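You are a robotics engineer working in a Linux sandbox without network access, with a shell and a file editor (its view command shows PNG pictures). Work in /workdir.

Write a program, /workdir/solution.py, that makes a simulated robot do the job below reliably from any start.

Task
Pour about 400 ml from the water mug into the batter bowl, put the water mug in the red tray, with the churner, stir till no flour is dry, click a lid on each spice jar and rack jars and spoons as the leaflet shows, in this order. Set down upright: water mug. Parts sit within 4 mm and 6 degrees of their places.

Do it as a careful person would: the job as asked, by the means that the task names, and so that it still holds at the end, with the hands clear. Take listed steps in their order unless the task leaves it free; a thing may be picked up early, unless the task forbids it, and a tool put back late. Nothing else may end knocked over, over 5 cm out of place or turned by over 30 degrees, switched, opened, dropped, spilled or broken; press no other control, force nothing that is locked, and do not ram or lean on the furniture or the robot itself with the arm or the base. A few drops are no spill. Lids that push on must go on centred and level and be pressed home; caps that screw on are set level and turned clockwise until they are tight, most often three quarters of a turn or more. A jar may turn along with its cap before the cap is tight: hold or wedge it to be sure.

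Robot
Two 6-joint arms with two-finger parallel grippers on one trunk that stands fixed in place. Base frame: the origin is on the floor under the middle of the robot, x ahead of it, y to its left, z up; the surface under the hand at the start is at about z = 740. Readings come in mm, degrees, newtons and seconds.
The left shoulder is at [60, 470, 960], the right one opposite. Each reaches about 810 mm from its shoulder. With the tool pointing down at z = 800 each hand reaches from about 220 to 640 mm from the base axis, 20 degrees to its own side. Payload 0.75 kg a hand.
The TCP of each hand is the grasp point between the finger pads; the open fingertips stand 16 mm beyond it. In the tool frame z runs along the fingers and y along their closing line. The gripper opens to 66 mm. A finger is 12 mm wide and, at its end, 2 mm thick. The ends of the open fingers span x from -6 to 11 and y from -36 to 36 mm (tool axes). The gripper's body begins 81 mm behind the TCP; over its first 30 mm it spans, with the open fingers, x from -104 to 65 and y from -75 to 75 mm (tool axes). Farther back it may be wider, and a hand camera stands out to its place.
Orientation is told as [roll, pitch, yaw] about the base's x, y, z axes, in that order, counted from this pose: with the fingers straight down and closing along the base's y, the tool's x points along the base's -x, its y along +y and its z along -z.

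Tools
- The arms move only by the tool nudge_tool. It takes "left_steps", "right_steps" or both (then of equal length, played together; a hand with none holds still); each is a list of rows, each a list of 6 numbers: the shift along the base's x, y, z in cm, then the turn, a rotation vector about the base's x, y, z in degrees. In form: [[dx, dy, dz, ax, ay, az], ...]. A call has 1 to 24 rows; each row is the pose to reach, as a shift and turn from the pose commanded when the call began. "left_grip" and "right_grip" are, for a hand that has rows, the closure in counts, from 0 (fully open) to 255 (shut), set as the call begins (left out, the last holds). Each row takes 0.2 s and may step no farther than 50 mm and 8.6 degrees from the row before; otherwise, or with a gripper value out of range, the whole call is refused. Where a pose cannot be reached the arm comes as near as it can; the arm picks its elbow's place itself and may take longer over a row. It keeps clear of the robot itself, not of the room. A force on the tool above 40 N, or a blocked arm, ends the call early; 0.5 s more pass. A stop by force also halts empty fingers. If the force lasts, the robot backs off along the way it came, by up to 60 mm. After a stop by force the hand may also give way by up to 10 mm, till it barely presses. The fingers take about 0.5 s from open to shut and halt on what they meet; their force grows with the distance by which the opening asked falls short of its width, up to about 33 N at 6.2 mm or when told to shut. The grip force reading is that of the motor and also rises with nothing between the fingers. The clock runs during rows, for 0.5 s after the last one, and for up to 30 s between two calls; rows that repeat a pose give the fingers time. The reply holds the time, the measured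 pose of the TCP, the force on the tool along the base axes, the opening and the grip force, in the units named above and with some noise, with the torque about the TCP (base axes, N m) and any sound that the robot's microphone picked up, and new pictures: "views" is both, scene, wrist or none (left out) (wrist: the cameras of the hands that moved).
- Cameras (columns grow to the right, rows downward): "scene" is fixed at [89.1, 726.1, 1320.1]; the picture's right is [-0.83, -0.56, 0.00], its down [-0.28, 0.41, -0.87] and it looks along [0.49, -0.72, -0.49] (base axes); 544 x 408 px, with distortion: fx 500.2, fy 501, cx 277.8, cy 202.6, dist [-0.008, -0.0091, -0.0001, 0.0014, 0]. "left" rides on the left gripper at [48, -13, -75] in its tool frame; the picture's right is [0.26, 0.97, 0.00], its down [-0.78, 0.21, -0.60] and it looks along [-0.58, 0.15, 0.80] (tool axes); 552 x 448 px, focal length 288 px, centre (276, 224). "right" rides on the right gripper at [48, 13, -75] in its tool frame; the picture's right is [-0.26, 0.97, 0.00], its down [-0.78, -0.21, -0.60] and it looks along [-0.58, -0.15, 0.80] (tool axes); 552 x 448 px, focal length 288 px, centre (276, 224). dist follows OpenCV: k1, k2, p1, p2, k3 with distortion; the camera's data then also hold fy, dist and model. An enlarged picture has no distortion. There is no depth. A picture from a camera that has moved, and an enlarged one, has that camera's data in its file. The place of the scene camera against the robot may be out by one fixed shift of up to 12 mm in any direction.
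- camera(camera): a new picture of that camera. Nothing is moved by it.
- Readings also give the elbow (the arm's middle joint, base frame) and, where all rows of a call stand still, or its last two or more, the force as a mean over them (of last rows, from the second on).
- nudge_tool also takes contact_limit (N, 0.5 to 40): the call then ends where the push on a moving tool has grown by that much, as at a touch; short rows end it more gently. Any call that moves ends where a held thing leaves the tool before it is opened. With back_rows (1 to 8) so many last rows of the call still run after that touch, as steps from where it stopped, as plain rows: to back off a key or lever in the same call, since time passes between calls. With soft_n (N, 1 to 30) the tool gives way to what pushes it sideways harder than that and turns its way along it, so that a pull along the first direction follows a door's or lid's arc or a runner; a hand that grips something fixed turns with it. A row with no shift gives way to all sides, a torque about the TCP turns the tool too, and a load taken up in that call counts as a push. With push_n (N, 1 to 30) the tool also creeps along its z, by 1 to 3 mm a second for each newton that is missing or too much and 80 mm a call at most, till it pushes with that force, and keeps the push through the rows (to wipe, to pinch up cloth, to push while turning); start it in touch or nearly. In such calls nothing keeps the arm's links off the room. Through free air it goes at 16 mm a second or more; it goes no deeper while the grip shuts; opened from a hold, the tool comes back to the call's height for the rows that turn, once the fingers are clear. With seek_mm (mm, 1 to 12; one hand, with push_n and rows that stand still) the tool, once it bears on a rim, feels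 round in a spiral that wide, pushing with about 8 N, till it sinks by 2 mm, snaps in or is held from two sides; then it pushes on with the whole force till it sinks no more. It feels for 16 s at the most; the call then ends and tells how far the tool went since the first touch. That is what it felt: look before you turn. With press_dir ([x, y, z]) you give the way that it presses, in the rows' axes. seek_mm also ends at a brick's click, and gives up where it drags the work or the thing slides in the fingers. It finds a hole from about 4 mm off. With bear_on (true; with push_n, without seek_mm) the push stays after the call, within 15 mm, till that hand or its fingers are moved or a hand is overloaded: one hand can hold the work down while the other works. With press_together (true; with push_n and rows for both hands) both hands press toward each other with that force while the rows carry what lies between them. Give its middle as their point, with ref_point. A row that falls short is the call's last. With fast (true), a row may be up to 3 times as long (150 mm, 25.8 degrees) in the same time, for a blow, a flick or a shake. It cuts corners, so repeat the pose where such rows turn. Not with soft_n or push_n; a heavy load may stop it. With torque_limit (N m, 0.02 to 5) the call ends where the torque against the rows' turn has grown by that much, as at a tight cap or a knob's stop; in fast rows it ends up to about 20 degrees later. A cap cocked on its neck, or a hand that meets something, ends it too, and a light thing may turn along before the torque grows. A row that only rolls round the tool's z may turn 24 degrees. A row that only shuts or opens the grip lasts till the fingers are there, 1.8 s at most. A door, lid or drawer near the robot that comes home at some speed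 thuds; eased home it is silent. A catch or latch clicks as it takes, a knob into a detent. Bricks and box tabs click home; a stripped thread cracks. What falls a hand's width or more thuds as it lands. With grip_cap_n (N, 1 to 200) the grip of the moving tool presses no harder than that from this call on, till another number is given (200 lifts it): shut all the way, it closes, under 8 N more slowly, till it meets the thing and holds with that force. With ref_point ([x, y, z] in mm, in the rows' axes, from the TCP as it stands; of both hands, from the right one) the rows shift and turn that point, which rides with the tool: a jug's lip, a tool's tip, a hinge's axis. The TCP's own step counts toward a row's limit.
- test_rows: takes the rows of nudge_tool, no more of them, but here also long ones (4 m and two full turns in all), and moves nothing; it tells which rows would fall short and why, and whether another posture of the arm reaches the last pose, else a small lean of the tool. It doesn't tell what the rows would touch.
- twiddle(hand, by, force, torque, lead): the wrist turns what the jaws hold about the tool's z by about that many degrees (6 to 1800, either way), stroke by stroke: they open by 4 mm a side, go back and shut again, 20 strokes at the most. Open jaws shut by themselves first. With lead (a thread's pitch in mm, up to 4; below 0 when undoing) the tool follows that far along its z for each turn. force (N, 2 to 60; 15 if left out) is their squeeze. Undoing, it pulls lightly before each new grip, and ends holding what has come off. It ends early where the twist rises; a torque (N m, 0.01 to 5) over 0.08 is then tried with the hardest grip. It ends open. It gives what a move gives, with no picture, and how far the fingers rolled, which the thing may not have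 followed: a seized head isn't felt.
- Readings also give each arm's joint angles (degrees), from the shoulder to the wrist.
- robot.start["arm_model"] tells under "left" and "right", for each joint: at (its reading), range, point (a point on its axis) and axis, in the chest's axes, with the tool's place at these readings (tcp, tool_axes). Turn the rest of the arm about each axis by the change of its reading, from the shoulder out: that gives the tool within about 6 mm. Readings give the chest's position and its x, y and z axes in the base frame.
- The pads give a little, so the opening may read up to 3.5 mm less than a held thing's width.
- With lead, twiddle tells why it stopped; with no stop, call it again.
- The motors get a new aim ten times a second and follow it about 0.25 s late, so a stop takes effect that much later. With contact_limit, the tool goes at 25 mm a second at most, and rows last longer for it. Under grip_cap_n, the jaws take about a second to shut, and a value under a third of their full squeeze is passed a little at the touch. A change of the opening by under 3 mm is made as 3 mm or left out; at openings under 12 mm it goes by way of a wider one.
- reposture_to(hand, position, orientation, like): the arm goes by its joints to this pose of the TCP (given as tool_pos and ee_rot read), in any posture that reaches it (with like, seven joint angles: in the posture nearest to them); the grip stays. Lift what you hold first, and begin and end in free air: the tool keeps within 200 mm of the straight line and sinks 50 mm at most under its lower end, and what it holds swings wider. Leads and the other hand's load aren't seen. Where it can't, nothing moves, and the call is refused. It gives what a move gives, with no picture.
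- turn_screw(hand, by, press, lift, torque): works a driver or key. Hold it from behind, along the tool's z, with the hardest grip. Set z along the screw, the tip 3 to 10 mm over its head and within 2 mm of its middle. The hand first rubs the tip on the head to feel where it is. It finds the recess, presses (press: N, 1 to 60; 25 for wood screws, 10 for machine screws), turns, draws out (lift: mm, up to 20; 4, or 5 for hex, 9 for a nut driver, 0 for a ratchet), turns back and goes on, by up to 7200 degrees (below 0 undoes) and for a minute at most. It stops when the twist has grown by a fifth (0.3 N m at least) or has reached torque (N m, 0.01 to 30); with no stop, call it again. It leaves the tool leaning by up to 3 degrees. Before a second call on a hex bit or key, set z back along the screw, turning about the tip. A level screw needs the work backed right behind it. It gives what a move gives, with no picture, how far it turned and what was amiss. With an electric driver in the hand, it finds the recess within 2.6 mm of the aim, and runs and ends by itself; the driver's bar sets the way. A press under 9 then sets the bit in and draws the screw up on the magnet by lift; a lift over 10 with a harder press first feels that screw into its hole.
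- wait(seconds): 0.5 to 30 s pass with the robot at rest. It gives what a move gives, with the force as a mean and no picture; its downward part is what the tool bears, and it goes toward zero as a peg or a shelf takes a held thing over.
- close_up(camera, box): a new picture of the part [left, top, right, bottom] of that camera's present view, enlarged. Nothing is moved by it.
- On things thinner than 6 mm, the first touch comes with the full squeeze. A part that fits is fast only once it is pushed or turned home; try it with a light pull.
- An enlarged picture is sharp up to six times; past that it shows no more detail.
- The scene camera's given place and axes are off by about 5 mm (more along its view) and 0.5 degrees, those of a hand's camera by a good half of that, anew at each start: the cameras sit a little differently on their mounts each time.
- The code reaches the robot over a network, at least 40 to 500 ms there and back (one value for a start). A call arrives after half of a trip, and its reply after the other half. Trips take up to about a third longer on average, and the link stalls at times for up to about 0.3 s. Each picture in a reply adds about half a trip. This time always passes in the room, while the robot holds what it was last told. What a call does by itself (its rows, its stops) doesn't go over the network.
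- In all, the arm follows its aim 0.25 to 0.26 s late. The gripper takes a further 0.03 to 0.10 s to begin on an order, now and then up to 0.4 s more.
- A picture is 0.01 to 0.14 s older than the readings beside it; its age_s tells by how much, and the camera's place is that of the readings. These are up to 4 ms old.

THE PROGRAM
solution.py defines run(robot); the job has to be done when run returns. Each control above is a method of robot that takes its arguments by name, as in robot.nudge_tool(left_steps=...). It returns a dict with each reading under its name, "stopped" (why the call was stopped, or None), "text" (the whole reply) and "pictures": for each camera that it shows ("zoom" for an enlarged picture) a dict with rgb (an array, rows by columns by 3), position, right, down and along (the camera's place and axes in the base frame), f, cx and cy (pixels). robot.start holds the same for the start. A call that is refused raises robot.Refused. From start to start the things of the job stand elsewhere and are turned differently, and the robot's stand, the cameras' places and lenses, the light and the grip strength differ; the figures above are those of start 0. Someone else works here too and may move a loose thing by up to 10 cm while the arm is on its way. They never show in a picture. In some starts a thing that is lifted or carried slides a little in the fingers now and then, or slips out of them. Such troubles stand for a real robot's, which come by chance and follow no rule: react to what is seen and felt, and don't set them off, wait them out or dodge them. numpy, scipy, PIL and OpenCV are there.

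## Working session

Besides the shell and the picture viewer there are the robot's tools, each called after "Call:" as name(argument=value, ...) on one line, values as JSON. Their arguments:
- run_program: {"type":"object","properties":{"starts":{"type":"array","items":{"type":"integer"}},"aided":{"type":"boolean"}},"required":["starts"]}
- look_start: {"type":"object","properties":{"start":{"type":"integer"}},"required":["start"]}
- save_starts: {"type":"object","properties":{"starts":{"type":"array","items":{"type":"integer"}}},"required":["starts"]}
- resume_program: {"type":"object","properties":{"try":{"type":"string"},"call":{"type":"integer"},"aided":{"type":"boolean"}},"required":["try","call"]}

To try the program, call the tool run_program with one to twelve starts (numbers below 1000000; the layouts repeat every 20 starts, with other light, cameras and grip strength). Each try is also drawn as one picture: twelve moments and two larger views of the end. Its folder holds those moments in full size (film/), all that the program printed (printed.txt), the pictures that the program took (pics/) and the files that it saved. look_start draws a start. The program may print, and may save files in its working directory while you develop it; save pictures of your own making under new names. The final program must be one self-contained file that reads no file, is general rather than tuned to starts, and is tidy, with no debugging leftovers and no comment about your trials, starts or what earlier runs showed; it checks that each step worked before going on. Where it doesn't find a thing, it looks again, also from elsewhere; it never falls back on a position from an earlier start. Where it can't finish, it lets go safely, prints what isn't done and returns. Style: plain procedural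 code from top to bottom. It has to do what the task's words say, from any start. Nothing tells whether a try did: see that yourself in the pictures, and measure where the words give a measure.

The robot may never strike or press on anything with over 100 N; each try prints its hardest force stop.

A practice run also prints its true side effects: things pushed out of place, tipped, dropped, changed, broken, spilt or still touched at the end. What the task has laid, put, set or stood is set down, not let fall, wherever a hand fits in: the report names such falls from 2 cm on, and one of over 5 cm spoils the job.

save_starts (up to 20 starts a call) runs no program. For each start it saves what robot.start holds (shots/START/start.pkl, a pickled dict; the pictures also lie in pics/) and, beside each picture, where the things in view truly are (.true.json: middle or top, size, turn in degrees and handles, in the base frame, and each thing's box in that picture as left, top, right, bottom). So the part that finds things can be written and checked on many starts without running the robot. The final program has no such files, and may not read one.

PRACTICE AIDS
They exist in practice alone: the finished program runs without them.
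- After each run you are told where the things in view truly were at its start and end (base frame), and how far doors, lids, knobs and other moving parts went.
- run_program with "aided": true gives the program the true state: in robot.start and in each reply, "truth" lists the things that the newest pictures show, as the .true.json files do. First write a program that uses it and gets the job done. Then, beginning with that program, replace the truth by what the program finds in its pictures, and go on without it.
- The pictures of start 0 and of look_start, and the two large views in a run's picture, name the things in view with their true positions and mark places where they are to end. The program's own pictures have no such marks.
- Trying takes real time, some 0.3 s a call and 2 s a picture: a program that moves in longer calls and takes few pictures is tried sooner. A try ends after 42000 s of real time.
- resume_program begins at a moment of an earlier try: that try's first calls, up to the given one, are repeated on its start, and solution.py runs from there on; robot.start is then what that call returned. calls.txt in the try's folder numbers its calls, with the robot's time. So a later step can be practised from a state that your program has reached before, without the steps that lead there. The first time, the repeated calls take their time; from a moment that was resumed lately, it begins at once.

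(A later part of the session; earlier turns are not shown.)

```bash
cd /workdir && cat parts/f_hands.py parts/h_spices.py
```

```text
# ---------------------------------------------------------------- handling
# A hold is how the tool takes a thing, in the thing's frame. A site is where a thing stands or is
# to stand; its yaw is None where any will do. A stance is a hand with a hold at a site.

HOVER = 85.0
LIFT = 35.0
ROUND = ('lid', 'capped')
EASY_COST, RESTAGE_COST = 7.0, 4.0
SPOON_GAP = 15.0  # at a smaller opening a spoon has rolled in the fingers


def make_hold(pad, axes, depth, opening, gaps, cost, **more):
    """The pads meet at `pad`, `depth` beyond the TCP; `gaps` is the range of the opening when they hold.

    The fingers shut with each of `squeezes` in turn, which drives the thing along its x by `creep`.
    """
    return Record(**{'point': np.array(pad) - depth * axes[:, 2], 'axes': axes, 'away': -HOVER * axes[:, 2], 'opening': opening,
                     'gaps': gaps, 'cost': cost, 'squeezes': (FULL_SQUEEZE,), 'creep': 0, **more})


def round_holds(kind):
    for tilt in (0, 10, 20, 28, 35, 42, 49, 56):
        lowest = 8 * np.cos(np.radians(tilt)) + 6 * np.sin(np.radians(tilt)) + 2.5
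        if kind == 'lid':
            yield make_hold(lowest * UP, tool_axes(0, tilt), 8, 57, (44, 50), tilt / 9)
        else:
            yield make_hold((CAPPED_HEIGHT - 7) * UP, tool_axes(0, tilt), 6, 57, (44, 50), tilt / 13, creep=-tilt / 60)


def spoon_holds():
    """At the root of the handle, level and gently, or the spoon rolls. It sits best with its handle toward the camera."""
    for (facing, pad, cost), lean in product(((180, (14, 0, 21), 0), (0, (25, 0, 23.5), 6)), (0, 10, 20, 30, 40, -15)):
        yield make_hold(pad, tool_axes(facing, lean), 6, 32, (1.5, 26), cost + (lean / 16) ** 2, squeezes=(7, 14), creep=-0.9)


def churner_holds():
    """Near the end of the shaft. As that is round, the fingers may lean away from a neighbour."""
    for tilt, aside in product((0, -12, 12, 24), (0, 8, -8, 15, -15)):
        yield make_hold((-66, 0, SHAFT_HEIGHT), turn([aside, 0, 0]) @ tool_axes(180, tilt), 4 + abs(aside) / 4.3, 28, (11, 18),
                        (abs(tilt) + abs(aside)) / 8)


def mug_holds():
    """One finger inside the rim and one outside, opposite the lip that pours and well aside of the handle."""
    for side, tilt, aside in product((1, -1), (14, 20, 26, 31, 36, 42, 50), (*range(-115, -24, 10), *range(25, 116, 10))):
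        lip = rot_z(aside + 180)
        yield make_hold(lip @ [-38, 0, MUG_HEIGHT - 6.5], lip @ tool_axes(90 * side, tilt), 0, 30, (1.2, 11), (tilt / 18) ** 2,
                        away=55 * UP, lip=lip, side=side)


HOLDS = {
    'lid': list(round_holds('lid')), 'capped': list(round_holds('capped')),
    'spoon': list(spoon_holds()), 'churner': list(churner_holds()), 'mug': list(mug_holds()),
}


def make_site(origin, yaw=None, support=None):
    return Record(origin=origin, yaw=yaw, support=support)


def site_of(thing):
    return make_site(thing.origin, None if thing.kind in ROUND else yaw_of(thing), thing.support)


def work_pose(stance, origin=None, yaw=None):
    spin = rot_z(stance.yaw if yaw is None else yaw)
    return (stance.site.origin if origin is None else origin) + spin @ stance.hold.point, spin @ stance.hold.axes


def room_for(stance, thing):
    """The clearance on the way in and out of a stance; none if the arm cannot go that way."""
    point, axes = work_pose(stance)
    there = posed(thing, stance.site.origin, rot_z(stance.yaw))
    shifts = [t * there.axes @ stance.hold.away for t in (1, 0.6, 0.3, 0.12, 0)] + [t * LIFT * UP for t in (0.4, 1)]
    path = [joints_for(stance.hand, point + shift, axes) for shift in shifts]
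    bends = np.array(path)[:, 4] * np.sign(path[0][4])
    if max(map(strain, path)) == np.inf or bends.min() < 4 or abs(np.diff(path, axis=0)).max() > 50:
        return 0
    body, fingers = arm_points(stance.hand, path, stance.hold.opening)
    if thing.kind in ('mug', 'spoon') and stance.site.origin is not thing.origin:
        fingers = np.r_[fingers, to_world(there, bulk_points(thing)) + 4 * UP]
    if fingers[:, 2].min() < TABLE + 1:
        return 0
    return min(clearance(body, known_things(thing) + [there]), body[:, 2].min() - TABLE - 3,
               clearance(fingers, known_things(thing, stance.site.support)))


def best_stance(hand, thing, hold, site, bound=np.inf):
    """The easiest way for a hand to bring a hold to a site, if one costs less than the bound."""
    yaws = [site.yaw]
    if site.yaw is None:
        swerves = np.arange(-135, 136, 15) if hold.axes[2, 2] < -0.999 else np.arange(-64, 65, 8)
        yaws = azimuth_to(hand, site.origin) - forward(hold.axes) + swerves
    stances = [Record(hand=hand, hold=hold, site=site, yaw=yaw) for yaw in yaws]
    for stance in stances:
        stance.cost = strain(joints_for(hand, *work_pose(stance)))
    best = None
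    for stance in sorted(stances, key=lambda stance: stance.cost):
        room = room_for(stance, thing) if stance.cost < bound else 0
        stance.cost += max(0, 12 - room) ** 2 / 16
        if room > 1.5 and stance.cost < bound:
            best, bound = stance, stance.cost
    return best


def stances_at(thing, site, holds):
    """All hands and holds that work at a site, the easiest first."""
    stances = [best_stance(hand, thing, hold, site) for hand in SIDE for hold in holds
               if apart(SHOULDER[hand], site.origin) < 800]
    return sorted(filter(None, stances), key=lambda stance: stance.cost + stance.hold.cost)


def best_move(thing, stances, site):
    """Of these stances, the one whose hold serves best at another site too: cost and both stances."""
    best = (np.inf, None, None)
    for stance in stances:
        cost = stance.cost + stance.hold.cost
        other = cost < best[0] and best_stance(stance.hand, thing, stance.hold, site, best[0] - cost)
        if other:
            best = (cost + other.cost, stance, other)
    return best


def free_sites(thing, hands):
    """Bare places for a thing that these hands reach with ease, those near it first."""
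    spots = table_grid(25).reshape(-1, 3)
    spots = spots[(spots[:, 0] > STAND_FRONT + 80) & (spots[:, 0] < 640) & (abs(spots[:, 1] + 90) < 520)]
    room = np.min([side_distance(other, spots) - 45 * (other.kind == 'rack') for other in known_things(thing)], axis=0)
    room -= length(bulk_points(thing)[:, :2]).max()
    cost = length(spots - thing.origin) / 150 + np.maximum(0, 45 - room) / 12 + 99 * (room < 14)
    for hand in hands:
        reach = length((spots - SHOULDER[hand])[:, :2])
        cost += np.maximum(0, reach - 530) / 25 + np.maximum(0, 400 - reach) / 50
    chosen = []
    for number in np.argsort(cost)[:min(np.sum(cost < 99), 120)]:
        if len(chosen) < 10 and all(apart(spots[number], spot) > 40 for spot in chosen):
            chosen.append(spots[number])
    turns = (180, 135, -135, 90, -90) if thing.kind == 'spoon' else (None,)
    return [make_site(spot, angle and azimuth_to(hands[-1], spot) + angle) for spot in chosen for angle in turns]


def plan_route(thing, goal, restage_cost):
    """The first move of the easiest route to a goal, which may lead by way of a free site."""
    holds = HOLDS[thing.kind]
    picks = stances_at(thing, site_of(thing), holds)
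    best = best_move(thing, picks, goal)
    if picks and best[0] > (EASY_COST if apart(thing.origin, goal.origin) > 20 else 3 * EASY_COST):
        puts = stances_at(thing, goal, holds)
        for site in free_sites(thing, [picks[0].hand, puts[0].hand]) if puts else ():
            cost, pick, put = best_move(thing, picks[:10], site)
            if cost + restage_cost < best[0]:
                cost += restage_cost + best_move(thing, puts[:8], site)[0]
                best = min(best, (cost, pick, put), key=lambda move: move[0])
    return best[1:]


def held_pose(hand):
    point, axes = tool_pose(hand)
    grasp = state.arms[hand].grasp
    return point + axes @ grasp.origin, axes @ grasp.axes


def carry_pose(hand, origin, axes):
    """The tool pose that gives the load this pose."""
    grasp = state.arms[hand].grasp
    return origin - axes @ grasp.axes.T @ grasp.origin, axes @ grasp.axes.T


def note_grasp(hand, origin, axes):
    """Keep a pose as the load's, in the tool's frame."""
    point, tool = tool_pose(hand)
    state.arms[hand].grasp = Record(origin=(origin - point) @ tool, axes=tool.T @ axes)


def holding(hand):
    arm = state.arms[hand]
    return arm.pick.hold.gaps[0] < arm.gap < arm.pick.hold.gaps[1]


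def check_load(hand, spread=None):
    """Make sure that the load is still there. Given a spread, measure how a lid sits in the fingers, if its top shows."""
    arm = state.arms[hand]
    if not holding(hand) or (arm.load.kind == 'spoon' and arm.gap < SPOON_GAP):
        raise Trouble('the %s has slipped' % arm.load.name)
    eye = to_local(arm.grasp, arm.mount[0])
    if spread and unit(eye - BULK[arm.load.kind][0][5] * UP)[2] > 0.21:
        view = take_view(hand)
        view.free = view.past_fingers
        fit = sight(view, posed(arm.load, *held_pose(hand)), spread, (20, 10, 5, 3), arm.pick.hold.point)
        if fit and fit.match > 0.6:
            note_grasp(hand, fit.origin, fit.axes)


def grip(thing, stance):
    """Look at a thing, go to it and shut the fingers on it."""
    hand, hold, arm = stance.hand, stance.hold, state.arms[stance.hand]

    def pose(share):
        yaw = stance.yaw if thing.kind in ROUND else yaw_of(thing)
        point, axes = work_pose(stance, thing.origin, yaw)
        return point + share * rot_z(yaw) @ hold.away, axes

    set_gap(hand, hold.opening)
    inspect(hand, thing, *pose(0))
    travel(hand, joints_for(hand, *pose(1)))
    slide(hand, *pose(0.4))
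    view = take_view(hand)
    fit = sight(view, thing, (4, 4, 1, 0, 0, 3), (12, 6, 3))
    if fit and fit.shown > 0.4 and fit.match < 0.35:
        lose(thing)
    if thing.kind in ROUND and unit(view.place - at(thing.origin, BULK[thing.kind][0][5]))[2] > 0.7:
        measure(view, thing)
    slide(hand, *pose(0), speed=0.6)
    settle(hand, *pose(0), 1.0, 1.3)
    for squeeze in hold.squeezes:
        set_gap(hand, 0, squeeze)
    arm.pick = stance
    if not holding(hand) or (thing.kind == 'spoon' and arm.gap < SPOON_GAP):
        set_gap(hand, hold.opening)
        slide(hand, *pose(1))
        lose(thing)
    if thing.kind in ROUND:
        thing.axes = rot_z(stance.yaw)
    stance.site, stance.yaw = site_of(thing), yaw_of(thing)
    arm.load, thing.status = thing, 'held'
    point, axes = tool_pose(hand)
    off_centre = (point + 6 * axes[:, 2] - pose(0)[0] - 6 * pose(0)[1][:, 2]) @ axes[:, 1]
    pushed = 0 if thing.kind == 'mug' else off_centre * axes[:, 1]
    note_grasp(hand, to_world(thing, (hold.creep, 0, 0)) + pushed, thing.axes)


def pick_up(thing, stance):
    hand = stance.hand
    grip(thing, stance)
    point, axes = tool_pose(hand)
    slide(hand, point + LIFT * UP, axes, 0.5)
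    check_load(hand, (4, 4, 0.5, 0, 0, 0) if thing.kind == 'lid' else None)


def fetch(thing, goal):
    """Take a thing so that it can go to a goal, setting it down on the way if need be. Gives the stance there."""
    for restage_cost in (RESTAGE_COST, 3 * RESTAGE_COST, np.inf):
        pick, put = plan_route(thing, goal, restage_cost)
        if not pick:
            raise Trouble('no hand can bring the %s to its place' % thing.name)
        pick_up(thing, pick)
        if put.site is goal:
            return put
        set_down(put)


def hover(stance, origin, height):
    """Bring the load over a place."""
    hand, axes = stance.hand, rot_z(stance.yaw)
    travel(hand, joints_for(hand, *carry_pose(hand, origin + max(height, LIFT) * UP, axes)))
    check_load(hand)
    slide(hand, *carry_pose(hand, origin + height * UP, axes), speed=0.6)


def centre(stance, origin, across, way=UP):
    hand = stance.hand
    settle(hand, *carry_pose(hand, origin, rot_z(stance.yaw)), across, 2.0, state.arms[hand].grasp.origin, way)


def sticking(hand, place):
    """How far a hand that is lowered in free air may stay above its aim."""
    return 2.5 + (apart(place, SHOULDER[hand]) / 380) ** 2


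def lower(stance, origin, top, bottom):
    """Step the load down between two heights over a place till something bears it. Gives its height then."""
    hand, since = stance.hand, state.arms[stance.hand].q
    for height in np.linspace(top, bottom, 1 + int(np.ceil((top - bottom) / 3.5))):
        step_to(hand, *carry_pose(hand, origin + height * UP, rot_z(stance.yaw)), True, since)
        reached = held_pose(hand)[0][2] - origin[2]
        if reached > height + sticking(hand, origin):
            break
    return reached


def probe(stance, mouth):
    """Try if the load passes a mouth. Only the shoulder moves, so the load does not skid if it lands on the edge."""
    hand, arm = stance.hand, state.arms[stance.hand]
    reach = apart(mouth, SHOULDER[hand])
    way = UP + (SHOULDER[hand][2] - mouth[2]) / reach * direction(azimuth_to(hand, mouth))
    centre(stance, mouth - UP + 7.5 * way, 0.7, way)
    shoulder = np.eye(6)[1]
    rest = arm.q - sag(hand, arm.q) + np.where(shoulder, arm.lag[1], arm.lag.mean(0))
    level = mouth[2] - 4
    drop = held_pose(hand)[0][2] - level
    for beyond in np.arange(1, sticking(hand, mouth) + 1, 2):
        goal = rest + shoulder * np.degrees((drop + beyond) / reach)
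        command(hand, [(arm.aim_q + goal) / 2, goal, goal])
        if held_pose(hand)[0][2] < level:
            return True
    return False


def let_go(stance, opening=None):
    """Open the fingers and back away. The load stays at the height of the stance's site."""
    hand, arm = stance.hand, state.arms[stance.hand]
    thing, (origin, axes) = arm.load, held_pose(hand)
    thing.origin, thing.axes = at(origin, stance.site.origin[2] - TABLE), rot_z(heading(axes[:, 0]))
    thing.support, thing.status, arm.load = stance.site.support, 'known', None
    loosen(thing, 3, 5)
    if thing.kind == 'mug':
        set_gap(hand, arm.gap + 6)
    set_gap(hand, opening or stance.hold.opening)
    point, axes = tool_pose(hand)
    slide(hand, point + 0.8 * rot_z(stance.yaw) @ stance.hold.away, axes, 0.7)


def set_down(stance):
    """Stand the load on the table, the tray or the floor of a slot."""
    origin = aim = stance.site.origin
    hover(stance, origin, 16)
    for _ in range(3):
        centre(stance, aim + 14 * UP, 1.0)
        height = lower(stance, aim, 9, -0.5)
        miss = (held_pose(stance.hand)[0] - origin) * [1, 1, 0]
        if height < 6 and length(miss) < (1.8 if stance.site.support and state.arms[stance.hand].load.kind == 'spoon' else 4):
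            break
        aim = aim - 0.6 * miss
    let_go(stance)


def insert(stance, origin, mouth):
    """Lower the load to its seat through a mouth this high over it, feeling round if it lands on the edge. True if it is in."""
    hover(stance, origin, mouth + 9)
    rings = [(0, 0)] + [(2, angle) for angle in (0, 180, 60, 240, 120, 300)] + [(3.8, angle) for angle in range(0, 360, 45)]
    for radius, angle in rings:
        aim = origin + radius * direction(stance.yaw + angle)
        if probe(stance, aim + mouth * UP) and lower(stance, aim, mouth - 8, -2) < 7:
            return True
    return False


def put_aside(hand):
    """Set the load down where it was taken, or else on a free site."""
    arm = state.arms[hand]
    thing, source = arm.load, arm.pick.site
    taken = source.support or clearance(source.origin + bulk_points(thing) @ rot_z(arm.pick.yaw).T, known_things()) < -4
    stances = (best_stance(hand, thing, arm.pick.hold, site) for site in (free_sites(thing, [hand]) if taken else ()))
    set_down(next(filter(None, stances), arm.pick))


# ---------------------------------------------------------------- the spices

LID_SEAT = CAPPED_HEIGHT - LID_HEIGHT
RACK_REACH = 730.0  # the farthest from the shoulder that a jar can be put in a hole with ease
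RACK_SHIFT, RACK_TURN = 40.0, 14.0  # the most that the rack may be drawn out of its place
RACK_GYRATION = 110.0
HOOK_PLAY = 10.0  # how far the fingertips move in a hole before they bear on its edge
SPOON_HEEL = np.array([-12.0, 0, 0])  # a spoon turns about this point when its handle is pushed


def press(hand, forces, snaps):
    """Press down harder and harder till a snap is heard. True if it was."""
    rest = state.arms[hand].aim_q
    for force in forces:
        if state.snaps == snaps:
            bear_down(hand, force, rest)
    bear_down(hand, 0, rest)
    return state.snaps > snaps


def press_lid(jar):
    """Press a lid that rests on its jar home with the tips of the shut fingers. True if it snapped."""
    stances = stances_at(jar, site_of(jar), HOLDS['capped'])
    if not stances:
        raise Trouble('no hand reaches the %s jar' % jar.name)
    hand, (point, axes) = stances[0].hand, work_pose(stances[0])
    inspect(hand, jar, point, axes)
    tip = np.array([6.0 if axes[2, 2] > -0.999 else 0.0, 0, 16])
    point, snaps = jar.origin + CAPPED_HEIGHT * UP - axes @ tip, state.snaps
    set_gap(hand, 0)
    travel(hand, joints_for(hand, point + 30 * UP, axes))
    slide(hand, point + 6 * UP, axes, 0.6)
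    settle(hand, point + 6 * UP, axes, 1.0, 2.0, tip)
    for height in (3, 0, -1.5):
        step_to(hand, point + height * UP, axes, in_touch=True)
    snapped = press(hand, (12, 20, 27, 33), snaps)
    slide(hand, point + 40 * UP, axes)
    return snapped


def choose_lid(goal):
    """The leftmost lid that can be brought to a jar, as the jars are closed from the left."""
    for lid in sorted(things_of('lid'), key=lambda lid: -lid.origin[1]):
        if lid.status == 'known' and plan_route(lid, goal, RESTAGE_COST)[0]:
            return lid
    raise Trouble('no lid can be brought to the jar')


def close_jar(jar):
    need(jar)
    if jar.kind == 'jar':
        goal = make_site(jar.origin + LID_SEAT * UP, None, jar)
        lid = choose_lid(goal)
        put = fetch(lid, goal)
        inspect(put.hand, jar, *work_pose(put))
        check_load(put.hand, (2, 1, 4, 0, 1, 0))
        snaps = state.snaps
        if not insert(put, jar.origin + LID_SEAT * UP, 10.5):
            raise Trouble('the lid does not go on the %s jar' % jar.name)
        jar.snapped = press(put.hand, (7, 13, 18), snaps)
        jar.origin, jar.kind = at(held_pose(put.hand)[0], 0), 'capped'
        let_go(put)
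        lid.status = 'used'
        loosen(jar, 3, 5)
    if not jar.snapped:
        jar.snapped = press_lid(jar)
    if not jar.snapped:
        raise Trouble('the lid of the %s jar has not snapped on' % jar.name)


def rack_site(place, yaw=None):
    rack = the('rack')
    return make_site(to_world(rack, np.r_[place, RACK_FLOOR]), yaw, rack)


def farthest_hole(rack):
    return max((to_world(rack, np.r_[hole, 0]) for hole in HOLES.values()), key=lambda hole: apart(hole, SHOULDER['right']))


def overreach(rack):
    return max(0, apart(farthest_hole(rack), SHOULDER['right']) - RACK_REACH)


def pick_cost(spoon, angle):
    """How hard a spoon is to take after a turn about its heel. A handle toward the arm is best."""
    heel = to_world(spoon, SPOON_HEEL)
    site = make_site(heel + rot_z(angle) @ (spoon.origin - heel), yaw_of(spoon) + angle) if angle else site_of(spoon)
    costs = [stance.cost + stance.hold.cost for stance in stances_at(spoon, site, HOLDS['spoon'])]
    return min(costs + [20]) + abs(wrap(site.yaw - 180 - azimuth_to(nearer_hand(heel), heel))) / 90


def push_path(thing, line):
    """The joint path that takes the tips of the shut fingers down to a line in a thing's frame, along it and up again.

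    None if there is no room for one.
    """
    hand, tips = nearer_hand(thing.origin), to_world(thing, line)
    tips = [tips[0] + height * UP for height in (50, 30, 12)] + list(tips) + [tips[-1] + height * UP for height in (20, 50)]
    for swerve, tilt in product((0, 15, -15, 30, -30), range(10, 56, 4)):
        axes = tool_axes(azimuth_to(hand, tips[0]) + swerve, tilt)
        path = [joints_for(hand, tip - 16 * axes[:, 2], axes) for tip in tips]
        if max(map(strain, path)) < 2.5 and clearance(np.concatenate(arm_points(hand, path, 0)), known_things(thing)) > 5:
            return path


def push(thing, line):
    """Look at a thing, push it along a line in its frame, and find it again."""
    hand, path = nearer_hand(thing.origin), push_path(thing, line)
    if not path:
        raise Trouble('there is no room to push the %s' % thing.name)
    set_gap(hand, FULL_GAP)
    inspect(hand, thing, *tool_pose(hand, path[len(path) // 2]))
    path = push_path(thing, line) or path
    set_gap(hand, 0)
    travel(hand, path[0])
    thing.status = 'lost'
    follow(hand, path[1:4])
    settle(hand, *tool_pose(hand, path[3]), 2.5, 2.0)
    follow(hand, path[4:], in_touch=True)
    find_lost()
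    need(thing)


def sweep(angle):
    """The line on which a fingertip turns a spoon about its heel by this angle."""
    return [SPOON_HEEL + 52 * direction(a) + 15 * UP for a in np.linspace(-45 * np.sign(angle), angle - 21 * np.sign(angle), 12)]


def haul(spoon):
    """The line on which a fingertip in the bowl of a spoon draws it toward the nearer arm."""
    way = direction(azimuth_to(nearer_hand(spoon.origin), spoon.origin) + 180) @ spoon.axes
    return [(-32, 0, 12 if distance < 0 else 8) + distance * way for distance in range(-4, 110, 8)]


def turn_within_reach(spoon):
    """Push the handle of a far spoon round where that makes it much easier to take, or else draw the spoon nearer."""
    for _ in range(0 if spoon.support else 4):
        costs = {angle: pick_cost(spoon, angle) + 3 for size, sense in product((35, 60, 85, 115, 150), (1, -1))
                 for angle in [size * sense] if push_path(spoon, sweep(angle))}
        costs[0] = min(pick_cost(spoon, 0), 20)
        angle = min(costs, key=costs.get)
        far = apart(spoon.origin, SHOULDER[nearer_hand(spoon.origin)]) > 580
        if far and costs[angle] > 12 and push_path(spoon, haul(spoon)):
            push(spoon, haul(spoon))
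        elif angle:
            push(spoon, sweep(angle))
        else:
            return


def move_away(thing):
    """Put a thing that is in the way on a free site."""
    if thing.kind == 'spoon':
        turn_within_reach(thing)
    picks = stances_at(thing, site_of(thing), HOLDS[thing.kind])
    moves = [best_move(thing, picks[:10], site) for site in free_sites(thing, ['right'])[:15]]
    _, pick, put = min(moves, key=lambda move: move[0], default=(0, None, None))
    if not pick:
        raise Trouble('the %s cannot be moved out of the way' % thing.name)
    pick_up(thing, pick)
    set_down(put)


def drawn(rack, hole, pull):
    """The rack as it comes to lie when a hole is drawn along. It turns the more, the farther that is from its middle."""
    lever = rack.axes @ np.r_[hole, 0]
    spin = rot_z(np.degrees(np.cross(lever, pull)[2] / (RACK_GYRATION ** 2 + lever @ lever)))
    return posed(rack, rack.origin + lever + pull - spin @ lever, spin @ rack.axes)


def best_pull(rack):
    """The front hole and the pull on it that bring all holes within reach, or as near to that as the rack may be moved."""
    toward = direction(azimuth_to('right', farthest_hole(rack)) + 180)
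    fixed = [thing for thing in known_things(rack) if thing.kind in ('bowl', 'tray', 'churner')]
    choices = [(overreach(rack) - 8, None, None)]
    for name, distance in product(SPICES[3:], range(6, 60, 2)):
        goal = drawn(rack, HOLES[name], distance * toward)
        turned = abs(wrap(yaw_of(goal) - yaw_of(rack.home)))
        if apart(goal.origin, rack.home.origin) < RACK_SHIFT and turned < RACK_TURN \
                and clearance(to_world(goal, bulk_points(rack)), fixed) > 0:
            choices.append((overreach(goal) + turned / 5 + distance / 20, HOLES[name], distance * toward))
    return min(choices, key=lambda choice: choice[0])[1:]


def draw_rack_near():
    """If a hole is too far off, hook the fingertips into the front row and draw the rack a little toward the right arm."""
    rack = the('rack')
    need(rack)
    for _ in range(2):
        hole, pull = best_pull(rack)
        if hole is None:
            return
        goal, way = drawn(rack, hole, pull), unit(pull) @ rack.axes
        line = [np.r_[hole, RACK_FLOOR + 5 - 2 * t] + (t * (length(pull) + HOOK_PLAY) - 8) * way for t in np.linspace(0, 1, 12)]
        wrist = to_world(rack, line[-1] + 80 * way)
        for thing in sorted(known_things(), key=lambda thing: apart(thing.origin, wrist)):
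            if thing.kind in ('capped', 'spoon') and not thing.support:
                in_front = side_distance(goal, to_world(thing, bulk_points(thing))).min() < 12
                if in_front or (apart(thing.origin, wrist) < 130 and not push_path(rack, line)):
                    move_away(thing)
        push(rack, line)


def rack_jar(jar):
    rack = the('rack')
    need(jar, rack)
    if jar.kind != 'capped' or not jar.snapped:
        raise Trouble('the %s jar is not closed' % jar.name)
    if jar.support is rack and apart(jar.origin, rack_site(HOLES[jar.name]).origin) < 5:
        return
    put = fetch(jar, rack_site(HOLES[jar.name]))
    inspect(put.hand, rack, *work_pose(put))
    check_load(put.hand, (0, 0, 4, 0, 0, 0))
    put.site = rack_site(HOLES[jar.name])
    if not insert(put, put.site.origin, RACK_TOP - RACK_FLOOR):
        lose(rack)
    let_go(put, 54)
    inspect(put.hand, jar, *work_pose(put))
    if apart(jar.origin, put.site.origin) > 5:
        raise Trouble('the %s jar does not stand in its hole' % jar.name)


def slot_site(slot):
    return rack_site(slot, yaw_of(the('rack')) - 90)


def lies_in(spoon, slot):
    goal = slot_site(slot)
    return spoon.support is the('rack') and apart(spoon.origin, goal.origin) < 2.8 and abs(wrap(yaw_of(spoon) - goal.yaw)) < 4


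def rack_spoon(spoon, slot):
    rack = the('rack')
    need(spoon, rack)
    if lies_in(spoon, slot):
        return
    turn_within_reach(spoon)
    put = fetch(spoon, slot_site(slot))
    inspect(put.hand, rack, *work_pose(put))
    put.site = slot_site(slot)
    put.yaw = put.site.yaw
    set_down(put)
    inspect(put.hand, spoon, *work_pose(put))
    if not lies_in(spoon, slot):
        raise Trouble('%s is off the middle of its slot' % spoon.name)
```

```bash
cd /workdir && cat parts/g_batter.py parts/i_run.py
```

```text
# ---------------------------------------------------------------- the batter

POUR, POUR_SHORT = 400.0, 35.0  # ml: what is asked, and how much less will still do
MUG_DEPTHS = np.arange(2.5, MUG_HEIGHT)
MUG_BORE = np.maximum(36.6 + 0.0165 * MUG_DEPTHS, 41.5 - 0.36 * (MUG_HEIGHT - MUG_DEPTHS))
FLOW_HEAD = 3.0  # how far the water stands over the lip when it has all but stopped running
PINCH_GIVE = 2.5  # how much farther the mug tips than the fingers
STIR_RADIUS = 56.0
BATTER_LEVEL, BATTER_RADIUS = 42.0, 66.0


def water_up_to(level):
    return np.pi * np.sum(MUG_BORE ** 2 * np.clip(level - MUG_DEPTHS + 0.5, 0, 1)) / 1000


def water_kept(tilt):
    """How much stays in the mug at a tilt."""
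    c, s = np.cos(np.radians(tilt)), np.sin(np.radians(tilt))
    surface = np.max(MUG_DEPTHS * c - MUG_BORE * s) + FLOW_HEAD
    half_angle = np.arccos(np.clip((MUG_DEPTHS * c - surface) / s / MUG_BORE, -1, 1))
    return np.sum(MUG_BORE ** 2 * (half_angle - np.sin(2 * half_angle) / 2)) / 1000


def tilt_keeping(water):
    tilts = np.arange(88, 4.9, -0.5)
    return np.interp(water, [water_kept(tilt) for tilt in tilts], tilts, left=96)


def water_line(view, mug):
    """The height of the sharpest edge on the mug's far inner wall, and how sharp it is."""
    levels = np.arange(4, 120, 0.5)
    outs = np.array([direction(heading(mug.origin - view.place) + angle) for angle in range(-70, 71, 4)])
    wall = mug.origin + np.interp(levels, MUG_DEPTHS, MUG_BORE)[:, None, None] * outs + levels[:, None, None] * UP
    pixels = project(view, wall)
    inward = unit(pixels - project(view, wall + UP))
    logs = np.log(view.rgb + 4)
    steps = [sample(logs, pixels + k * inward) for k in (-6, -2, 2, 6)]
    edge = steps[2] - steps[1] - (steps[1] - steps[0] + steps[3] - steps[2]) / 2
    sharpness = length(np.mean(np.clip(edge, -0.15, 0.15) * shows(view, wall)[..., None], axis=1))
    return levels[sharpness.argmax()], sharpness.max()


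def water_in_mug():
    """Measure the water in the standing mug, from more sides till two looks agree."""
    mug, levels = the('mug'), []
    hand = nearer_hand(mug.origin)
    set_gap(hand, FULL_GAP)
    for swerve, tilt in ((0, 5), (30, 6), (-30, 6), (0, 14), (20, 20), (-20, 20), (0, 28)):
        q = eye_pose(hand, mug.origin + 120 * UP, 175, azimuth_to(hand, mug.origin) + swerve, tilt)
        if strain(q) == np.inf or path_clearance(hand, [q]) < 15:
            continue
        travel(hand, q)
        view = take_view(hand)
        if not measure(view, mug):
            if levels:
                continue
            lose(mug)
        level, _ = water_line(enlarge(view, mug.origin + 100 * UP, 55), mug)
        agreeing = [other for other in levels if abs(other - level) < 4]
        if agreeing:
            return water_up_to(np.mean(agreeing + [level]))
        levels.append(level)
    raise Trouble('the water in the mug could not be measured')


def pour_pose(stance, tilt):
    """The mug's pose while pouring. Its foot stays over the bowl as long as water could run down its wall."""
    outward = azimuth_to(stance.hand, the('bowl').origin)
    middle, way = the('bowl').origin - stance.nearer * direction(outward), outward - 85 * stance.hold.side
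    ahead = np.interp(tilt, [0, 25, 35, 45, 55, 65, 80], [-50, 0, 12, 17, 5, -20, -30])
    angle = np.radians(max(tilt, 1))
    height = max(92 + min((ahead + 98) / np.tan(angle), MUG_HEIGHT * np.cos(angle)), 118)
    height += np.interp(tilt, [0, 25, 60, 80], [30, 11, 5, 0])
    frame = rot_z(way) @ rot_y(tilt)
    return at(middle + ahead * direction(way), height) - frame @ [MUG_RIM, 0, MUG_HEIGHT], frame @ stance.hold.lip.T


def pour_strain(stance, last_tilt):
    """How awkward the pour is with this hold."""
    hand, hold = stance.hand, stance.hold
    poses = [pour_pose(stance, tilt) for tilt in np.linspace(0, last_tilt, 14)]
    path = np.array(joint_path(hand, [(origin + axes @ hold.point, axes @ hold.axes) for origin, axes in poses], np.zeros(6)))
    if not all(map(within_limits, path)) or abs(np.diff(path, axis=0)).max() > 30 or abs(path[:, 3]).max() > 130:
        return np.inf
    points = np.concatenate(arm_points(hand, path, 5) + tuple(origin + bulk_points(the('mug')) @ axes.T for origin, axes in poses))
    if clearance(points, known_things(the('mug'), the('bowl'))) < 10:
        return np.inf
    return max(0, 45 - path[:, 2].min()) / 7 + max(0, 20 - abs(path[:, 4]).min()) / 5


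def tip_mug(stance, water, rest):
    """Bring the mug over the bowl, tip it till only the rest of its water is left, and right it again."""
    hand = stance.hand
    first = max(tilt_keeping(water) - 12, 2)
    last = tilt_keeping(rest) - PINCH_GIVE

    def path(tilts):
        return joint_path(hand, [carry_pose(hand, *pour_pose(stance, tilt)) for tilt in tilts], state.arms[hand].q)

    # This far out the shoulder can hold the full mug but not lift it, so it only sinks.
    start = np.array(path(np.arange(0, first, 2)))
    start[:, 1] = np.minimum.accumulate(start[::-1, 1])[::-1]
    travel(hand, start[0])
    check_load(hand)
    state.pours += 1
    follow(hand, start)
    for tilts in (np.arange(first, last, 1.6), [last] * 5, [last] * 4, np.linspace(last, 0, 24)[1:]):
        follow(hand, path(tilts))
    check_load(hand)


def mug_stance():
    """The hold that serves best to take the mug and to pour. `nearer` is off the bowl's middle."""
    mug, choices = the('mug'), []
    for pick in stances_at(mug, site_of(mug), HOLDS['mug']):
        swerve = abs(wrap(forward(work_pose(pick)[1]) - azimuth_to(pick.hand, mug.origin)))
        if swerve < 30:
            cost = pick.cost + pick.hold.cost + swerve / 10
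            for nearer in (0, 12, 24):
                stance = Record(**vars(pick), nearer=nearer)
                choices.append((cost + nearer / 14 + pour_strain(stance, 88), stance))
    cost, stance = min(choices, key=lambda choice: choice[0], default=(np.inf, None))
    if cost == np.inf:
        raise Trouble('no hold of the mug reaches over the bowl')
    return stance


def pour():
    """Pour what is still missing, set the mug down and measure what is left in it."""
    mug, bowl = the('mug'), the('bowl')
    need(mug, bowl)
    water = water_in_mug()
    state.water = state.water or water
    while state.water - water < POUR - POUR_SHORT and water > 10:
        if state.pours > 1:
            raise Trouble('only %d ml have been poured' % (state.water - water))
        stance = mug_stance()
        pick_up(mug, stance)
        watch(OTHER[stance.hand], bowl)
        tip_mug(stance, water, state.water - POUR)
        put_aside(stance.hand)
        water = water_in_mug()


def in_tray():
    return abs(to_local(the('tray'), the('mug').origin)[:2]).max() < 10


def look_at_tray():
    tray = the('tray')
    hand = nearer_hand(tray.origin)
    inspect(hand, tray, at(tray.origin, 90), tool_axes(azimuth_to(hand, tray.origin), 30))


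def mug_to_tray():
    mug, tray = the('mug'), the('tray')
    need(mug, tray)
    if not in_tray():
        look_at_tray()
        put = fetch(mug, make_site(tray.origin + TRAY_FLOOR * UP, None, tray))
        set_down(put)
        inspect(put.hand, mug, *work_pose(put))
        look_at_tray()
    if not in_tray():
        raise Trouble('the mug is off the middle of the tray')


def stir_poses(hand, places):
    """Tool poses that put the upright churner's tip at these places, each as radius, angle and height in the bowl."""
    bowl = the('bowl').origin
    fingers = rot_y(90) @ state.arms[hand].grasp.axes[2]
    axes = rot_z(azimuth_to(hand, bowl) - heading(fingers)) @ rot_y(90)
    return [carry_pose(hand, at(bowl + radius * direction(angle), height) - axes @ [114, 0, SHAFT_HEIGHT], axes)
            for radius, angle, height in places]


def swirl(hand):
    """Stir outward from the middle, so that the head passes through all the floating flour."""
    turns = np.arange(0, 12, 1 / 14)
    radii = np.interp(turns, [0, 0.5, 5, 10, 12], [0, 12, 40, STIR_RADIUS, STIR_RADIUS])
    places = [(0, 0, 80), (0, 0, 50)] + list(zip(radii, 360 * turns, np.interp(radii, [45, 56], [28, 33]))) \
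        + [(35, 0, 36), (10, 0, 45), (0, 0, 70)]
    follow(hand, joint_path(hand, stir_poses(hand, places), state.arms[hand].q), in_touch=True)
    follow(hand, joint_path(hand, stir_poses(hand, [(0, 0, 70)] * 8 + [(0, 0, 90), (0, 0, 110)]), state.arms[hand].q))


def dry_flour(hand):
    """The share of the batter's surface that is still white."""
    bowl = the('bowl')
    set_gap(hand, FULL_GAP)
    spots = np.stack(np.meshgrid(*[np.arange(-BATTER_RADIUS, BATTER_RADIUS)] * 2, [BATTER_LEVEL]), -1)[:, :, 0]
    inside, shares = length(spots[..., :2]) < BATTER_RADIUS, []
    for swerve in (-20, 20):
        poses = [eye_pose(hand, at(bowl.origin, 45), 270, azimuth_to(hand, bowl.origin) + swerve, tilt) for tilt in range(0, 40, 6)]
        travel(hand, min(poses, key=lambda q: strain(q) + abs(q[1] + q[2] + q[4] - 180) / 10))
        view = take_view(hand)
        if not measure(view, bowl):
            lose(bowl)
        view = enlarge(view, at(bowl.origin, BATTER_LEVEL), 85)
        colours = sample(view.colour, project(view, bowl.origin + spots))
        white = (colours[..., 1] > -0.13) & (colours[..., 2] > 0.25) & inside & shows(view, bowl.origin + spots)
        shares.append(cv2.morphologyEx(white.astype(np.uint8), cv2.MORPH_OPEN, np.ones((3, 3))).sum() / inside.sum())
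    return min(shares)


def stir():
    churner, bowl = the('churner'), the('bowl')
    need(churner, bowl)
    picks = stances_at(churner, site_of(churner), HOLDS['churner'])
    picks = [pick for pick in picks if apart(SHOULDER[pick.hand], bowl.origin) < 745]
    if not picks:
        raise Trouble('no hand reaches both the churner and the bowl')
    hand = picks[0].hand
    pick_up(churner, picks[0])
    inspect(hand, bowl, at(bowl.origin, 60), tool_axes(azimuth_to(hand, bowl.origin), 42))
    travel(hand, joints_for(hand, *stir_poses(hand, [(0, 0, 110)])[0]))
    check_load(hand)
    swirl(hand)
    put_aside(hand)
    inspect(hand, churner, *work_pose(picks[0]))
    share = dry_flour(hand)
    if share > 0.01:
        raise Trouble('dry flour still covers %d%% of the batter' % round(100 * share))


# ------------------------------------------------------------------ the job

def need(*things):
    for thing in things:
        if thing.status != 'known':
            raise Trouble('the %s has not been found' % thing.name)


def recover():
    """After trouble: back off, find what is lost and empty the hands."""
    for hand, arm in state.arms.items():
        if arm.load and not holding(hand):
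            arm.load.origin = at(held_pose(hand)[0], 0)
            arm.load.status, arm.load = 'lost', None
        point, axes = tool_pose(hand)
        if point[2] < TABLE + (260 if arm.load else 180):
            if not arm.load and arm.gap < 10:
                set_gap(hand, 25)
            swing(hand, raised(hand, arm.q, point[2] - TABLE + 45), 0.5)
        if arm.load and arm.load.kind in ('mug', 'churner'):
            put_aside(hand)
    find_lost()
    for hand, arm in state.arms.items():
        if arm.load:
            put_aside(hand)


def attempt(what, tries, step, *things):
    """Work at a step till it holds. True if it does."""
    for _ in range(tries):
        try:
            if state.troubled:
                recover()
                state.troubled = False
            step(*things)
            return True
        except Trouble as trouble:
            print('While trying to %s: %s.' % (what, trouble))
            state.troubled = True
    state.undone.append(what)
    return False


def withdraw():
    for hand in SIDE:
        park(hand)


def run(robot):
    state.leaflet, state.water, state.pours, state.troubled, state.undone = None, None, 0, False, []
    start_arms(robot)
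    list_things()
    if attempt('find the things', 2, survey):
        attempt('pour the water', 5, pour)
        if state.pours:
            attempt('put the mug in the tray', 4, mug_to_tray)
        attempt('stir the batter', 5, stir)
        jars = [the(name) for name in SPICES]
        for jar in sorted(jars, key=lambda jar: -jar.origin[1]):
            attempt('close the %s jar' % jar.name, 5, close_jar, jar)
        attempt('draw the rack near', 4, draw_rack_near)
        for jar in jars:
            attempt('rack the %s jar' % jar.name, 5, rack_jar, jar)
        for spoon, slot in zip(sorted(things_of('spoon'), key=lambda spoon: spoon.origin[0]), SLOTS):
            attempt('rack %s' % spoon.name, 6, rack_spoon, spoon, slot)
    attempt('take the hands away', 3, withdraw)
    print('Not done: %s.' % '; '.join(state.undone) if state.undone else 'All done.')
```

```bash
cd /workdir && cat parts/e_plan.py
```

```text
# ------------------------------------------------------------- keeping clear

# Boxes round the rail, the bracket, the camera and the wrist: x from, x to, half width, z from, z to.
HAND_BOXES = ((-36, 36, 75, -111, -81), (-104, -36, 32, -125, -81), (38, 65, 26, -88, -62), (-40, 40, 42, -215, -111))
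HAND_POINTS = np.array([(x, y, z) for x0, x1, half, z0, z1 in HAND_BOXES
                        for x in np.linspace(x0, x1, 4) for y in np.linspace(-half, half, 2 + half // 12)
                        for z in np.linspace(z0, z1, 2 + (z1 - z0) // 40)])
FINGER_POINTS = np.array([FINGER[k:k + 4] + t * (FINGER[k + 4:k + 8] - FINGER[k:k + 4])
                          for k in (0, 4) for t in np.linspace(0, 1, 6)]).reshape(-1, 3)
STAND_FRONT = 190.0


def arm_points(hand, path, gap):
    """Points on the hand and forearm, and points on the fingers, all along a path."""
    local = np.concatenate([(FINGER_POINTS + [0, gap / 2, 0]) * [1, side, 1] for side in (-1, 1)])
    body, fingers = [], []
    for q in path:
        point, axes = tool_pose(hand, q)
        body += [point + HAND_POINTS @ axes.T, np.linspace(*links(hand, q)[:2], 8) - 45 * UP]
        fingers.append(point + local @ axes.T)
    return np.concatenate(body), np.concatenate(fingers)


def clearance(points, things):
    """The least distance of points from these things, the leaflet behind the rack and the robot's stand."""
    least = np.maximum(points[:, 0] - STAND_FRONT + 30, points[:, 2] - TABLE - 130).min()
    if state.leaflet:
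        x, y, z = to_local(state.leaflet, points).T
        least = min(least, np.max([(LEAFLET_LEAN * z - x - 4) * 0.92, abs(y) - LEAFLET_HALF - 3, z - LEAFLET_HEIGHT], axis=0).min())
    points = points[points[:, 2] < TABLE + MUG_HEIGHT + 40]
    for thing in things if len(points) else ():
        x, y, z = to_local(thing, points).T
        for x0, x1, y0, y1, margin, top in BULK[thing.kind]:
            across, above = box_distance(x, y, x0, x1, y0, y1) - margin, z - top
            least = min(least, np.where((across > 0) & (above > 0), np.hypot(across, above), np.maximum(across, above)).min())
    return least


def path_clearance(hand, path):
    """The least distance of an arm and its load from anything, the table included."""
    arm = state.arms[hand]
    points = list(arm_points(hand, path, arm.gap))
    if arm.load:
        load = to_world(arm.grasp, bulk_points(arm.load))
        points += [point + load @ axes.T for point, axes in (tool_pose(hand, q) for q in path)]
    points = np.concatenate(points)
    return min(clearance(points, known_things()), points[:, 2].min() - TABLE)


def raised(hand, q, height):
    """The same hand pose lifted to a height, and drawn in as far as that takes."""
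    point, axes = tool_pose(hand, q)
    if height <= point[2] - TABLE:
        return q
    for back in range(0, 200, 15):
        lifted = joints_for(hand, at(point, height) - back * direction(azimuth_to(hand, point)), axes)
        if within_limits(lifted):
            return lifted
    return q


def forward(axes):
    """The heading at right angles to the closing line, away from the hand's camera."""
    return heading(np.cross(axes[:, 1], UP))


def squared(hand, point, axes):
    """Tool axes turned about the vertical to face away from the shoulder."""
    return rot_z(azimuth_to(hand, point) - forward(axes)) @ axes


def travel(hand, goal):
    """Go to a joint pose by the lowest way that keeps clear. The mug goes slowly and stays upright."""
    arm = state.arms[hand]
    other = OTHER[hand]
    if SIDE[other] * tool_pose(other)[0][1] > -380 and state.arms[other].load is not the('mug'):
        park(other)
    if arm.adrift:
        fix_aim(hand, *arm.aim)
    with_mug = arm.load is the('mug')
    need = 30 if with_mug else 22
    need_at_ends = min(need, path_clearance(hand, [arm.q, goal]) - 2)
    far = with_mug or apart(tool_pose(hand)[0], tool_pose(hand, goal)[0]) > 120

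    def room(*corners):
        return path_clearance(hand, np.concatenate([np.linspace(a, b, 2 + int(abs(a - b).max() / 4))
                                                    for a, b in zip(corners, corners[1:])]))

    ways = []
    for height in (0, 130, 165, 200, 240, 275, 310)[far:]:
        tops = [raised(hand, q, height) for q in (arm.q, goal)]
        if with_mug:
            tops[1:1] = [joints_for(hand, point, squared(hand, point, axes))
                         for point, axes in (tool_pose(hand, q) for q in tops)]
        at_ends = min(room(arm.q, tops[0]), room(tops[-1], goal)) - need_at_ends
        ways.append((min(at_ends + 2, room(*tops) - (need if height else need_at_ends)), tops + [goal]))
        if ways[-1][0] > 0:
            break
    for corner in max(ways, key=lambda way: way[0])[1]:
        if abs(corner - arm.q).max() > 0.7:
            swing(hand, corner, 0.45 if with_mug else 1.0)


def park(hand):
    """Go up and aside, clear of the table's things and of the other arm."""
    swing(hand, raised(hand, state.arms[hand].q, 260))
    swing(hand, joints_for(hand, SHOULDER[hand] + [280, -SIDE[hand] * 30, 90], tool_axes(0)))


def strain(q):
    """How awkward a posture is for fine work."""
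    if not within_limits(q) or abs(q[3]) > 80:
        return np.inf
    return (q[3] / 45) ** 2 + (q[5] / 120) ** 2 + max(0, 48 - q[2]) / 7 + max(0, q[1] - 60) / 4 + max(0, 12 - abs(q[4])) / 3


# ----------------------------------------------------------------- looking

SURVEY = {  # reach, azimuth, height, tilt, roll
    'right': [(350, 25, 310, 20, 90), (330, 35, 230, -25, 60), (380, 20, 270, -25, 30), (410, 40, 230, -15, 15),
              (400, 35, 340, 5, 0), (330, 5, 320, -25, 0), (440, -5, 260, -5, -15), (270, 45, 250, 30, -45),
              (390, 45, 340, 10, -105), (480, 25, 250, 35, -135)],
    'left': [(510, -55, 360, 10, -150), (450, -50, 240, 10, -135), (370, -35, 260, 30, -135), (490, -65, 270, 35, -105),
             (420, -50, 300, -15, -30), (460, -15, 330, 25, 0), (270, -15, 300, 10, 30), (430, -35, 250, -25, 60),
             (450, -15, 240, 40, 105), (500, 0, 300, 30, 150)],
}
WANTED_SHARE = {'rack': 0.55, 'churner': 0.6, 'bowl': 0.85, 'tray': 0.75}


def take_view(hand):
    """A picture from a hand at rest."""
    return make_view(hand, command(hand, [state.arms[hand].aim_q], views='wrist')['pictures'][hand])


def enlarge(view, point, radius):
    """An enlarged picture of the part of a view round a point."""
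    half = radius * view.f / ((point - view.place) @ view.axes[:, 2])
    box = np.clip(project(view, point) + [[-half], [half]], 0, view.free.shape[::-1])
    try:
        reply = state.robot.close_up(camera=view.hand, box=[int(side) for side in box.ravel()])
    except state.robot.Refused:
        return view
    return make_view(view.hand, reply['pictures']['zoom'])


def survey_views(swerve):
    """Pictures of the whole table from the empty hands, with all poses swung aside by an angle."""
    views = []
    for hand in SIDE:
        park(hand)
    for hand, poses in SURVEY.items():
        if not state.arms[hand].load:
            set_gap(hand, FULL_GAP)
            for reach, azimuth, height, tilt, roll in poses:
                point = at(SHOULDER[hand] + reach * direction(azimuth + swerve), height)
                swing(hand, joints_for(hand, point, tool_axes(azimuth + swerve, tilt, roll)))
                views.append(take_view(hand))
            park(hand)
    return views


def survey():
    """Calibrate the arms and find everything, with more pictures as long as something is missing."""
    views = []
    for swerve in (0, -12, 10):
        views += survey_views(swerve)
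        calibrate(views)
        if state.leaflet and len(known_things()) == len(state.things):
            break
    for thing in known_things():
        thing.home = Record(origin=thing.origin, axes=thing.axes)


def eye_pose(hand, target, distance, azimuth, tilt, roll=0):
    """Joint readings that put a point into the free middle of the hand's picture."""
    axes = tool_axes(azimuth, tilt, roll)
    return joints_for(hand, target - axes @ [48 - 0.31 * distance, 0, 0.95 * distance - 75], axes)


def views_round(place):
    """Three pictures of the table round a place, from the nearer empty hand."""
    hand = min(SIDE, key=lambda hand: apart(SHOULDER[hand], place) + 999 * bool(state.arms[hand].load))
    if not state.arms[hand].load:
        set_gap(hand, FULL_GAP)
    views = []
    for roll in (-65, 0, 65):
        poses = [eye_pose(hand, at(place, 30), 350, azimuth_to(hand, place), tilt, roll) for tilt in range(-15, 60, 12)]
        for q in [q for q in poses if strain(q) < 4 and path_clearance(hand, [q]) > 30][:1]:
            travel(hand, q)
            views.append(take_view(hand))
    return views


def move_contents(support, before):
    """What stands in the rack or the tray has gone along with it."""
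    for thing in known_things():
        if thing.support is support:
            thing.origin, thing.axes = to_world(support, to_local(before, thing.origin)), support.axes @ before.axes.T @ thing.axes
            loosen(thing, 3, 3)


def find_in(views):
    before = [posed(thing, thing.origin, thing.axes) for thing in state.things]
    found = place_things(views) if views else []
    for thing in found:
        loosen(thing, 20, 20)
        move_contents(thing, before[thing.number])
    for shift in (8, 2) if found else ():
        for view in views:
            view.sightings = [fit for thing in found for fit in sightings_of(thing, [view], shift)]
        absorb(views)
    for thing in found:
        if not thing.home or (thing.kind == 'rack' and apart(thing.origin, thing.home.origin) > 50):
            thing.home = Record(origin=thing.origin, axes=thing.axes)


def find_lost():
    """Look for what is lost: first where it last was, then all over the table. The rest is 'missing'."""
    for thing in state.things:
        if thing.status == 'lost' and thing.home:
            find_in(views_round(thing.origin))
    for swerve in (5, -8):
        if any(thing.status == 'lost' for thing in state.things):
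            find_in(survey_views(swerve))
    for thing in state.things:
        if thing.status == 'lost':
            thing.status = 'missing'


def measure(view, target):
    """Refine a thing's place by a view. False if it does not show about where it was thought to be."""
    view.sightings = []
    if target.kind == 'bowl':
        clarity, place = match_rim([enlarge(view, at(target.origin, BOWL_HEIGHT), 115)], target.origin, 18, 1)
        if clarity < 2.5:
            return False
        target.origin = place
    else:
        fits = [sight(view, target, (8, 8, 1, 0, 0, 5), reaches) for reaches in ((6, 4, 3), (20, 10, 5, 3))]
        fit = max(filter(convincing, fits), key=lambda fit: fit.match, default=None)
        if not fit:
            return False
        jump = apart(fit.origin, target.origin)
        target.origin, target.axes = at(fit.origin, target.origin[2] - TABLE), fit.axes
        loosen(target, max(0.7, jump), 0.3 if jump < 2 else 3)
        view.sightings = [fit]
    for thing in known_things(target):
        if not thing.support:
            view.sightings += [fit for fit in sightings_of(thing, [view], 3) if apart(fit.origin, thing.origin) < 2.5]
    absorb([view])
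    return True


def vantages(hand, target, point, axes):
    """Joint poses near a working pose from which a thing shows well, the best first."""
    arm = state.arms[hand]
    view = blank_view(hand, arm.q, arm.lens)
    tilt = np.degrees(np.arccos(-axes[2, 2]))
    edges = to_world(target, np.concatenate([piece[1] for piece in outline(target, 300 * UP)]))
    choices = []
    for steeper in (0,) if tilt < 15 else np.arange(0, tilt + 1, 14):
        turned = turn(steeper * unit(np.cross(UP, axes[:, 2]))) @ axes
        for x, y, z in product((0, -22, -50, 30), (0, -60, 60, -120, 120), (-85, -110, -145, -190, -250)):
            eye = point + turned @ [x, y, z]
            view.q = joints_for(hand, eye, turned)
            if strain(view.q) < 7:
                view.place, view.axes = camera_pose(view)
                share = min(in_sight(view, target, edges).mean() / WANTED_SHARE.get(target.kind, 0.95), 1)
                slant = max(0, 0.8 - unit(view.place - edges.mean(0))[2])
                choices.append((length(eye - point) / 120 + abs(y) / 100 + steeper / 50 + 6 * slant - 5 * share, view.q))
    tried = []
    for _, q in sorted(choices, key=lambda choice: choice[0]):
        eye = tool_pose(hand, q)[0]
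        if all(length(eye - other) > 50 for other in tried) and path_clearance(hand, [q]) > 14:
            tried.append(eye)
            yield q


def lose(thing):
    thing.status = 'lost'
    raise Trouble('the %s is not where it was' % thing.name)


def measure_from(hand, target, poses):
    """Measure a thing from the first of these joint poses, and from the next if it does not show."""
    was = target.origin
    for q in islice(poses, 2):
        travel(hand, q)
        if measure(take_view(hand), target):
            break
    else:
        lose(target)
    if apart(was, target.origin) > 15:
        raise Trouble('the %s has moved' % target.name)


def inspect(hand, target, point, axes):
    """Measure a thing from near a working pose."""
    measure_from(hand, target, vantages(hand, target, point, axes))


def watch(hand, target):
    """Measure a thing from afar, out of the other hand's way."""
    def easiest(swerve):
        poses = [(distance / 150 + tilt / 15, eye_pose(hand, at(target.origin, 70), distance,
                                                       azimuth_to(hand, target.origin) + swerve, tilt))
                 for distance, tilt in product((380, 440, 500, 560), range(12, 50, 6))]
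        return min(poses, key=lambda pose: pose[0] + strain(pose[1]) + 99 * (path_clearance(hand, [pose[1]]) < 30))[1]

    measure_from(hand, target, map(easiest, (0, 18)))
```

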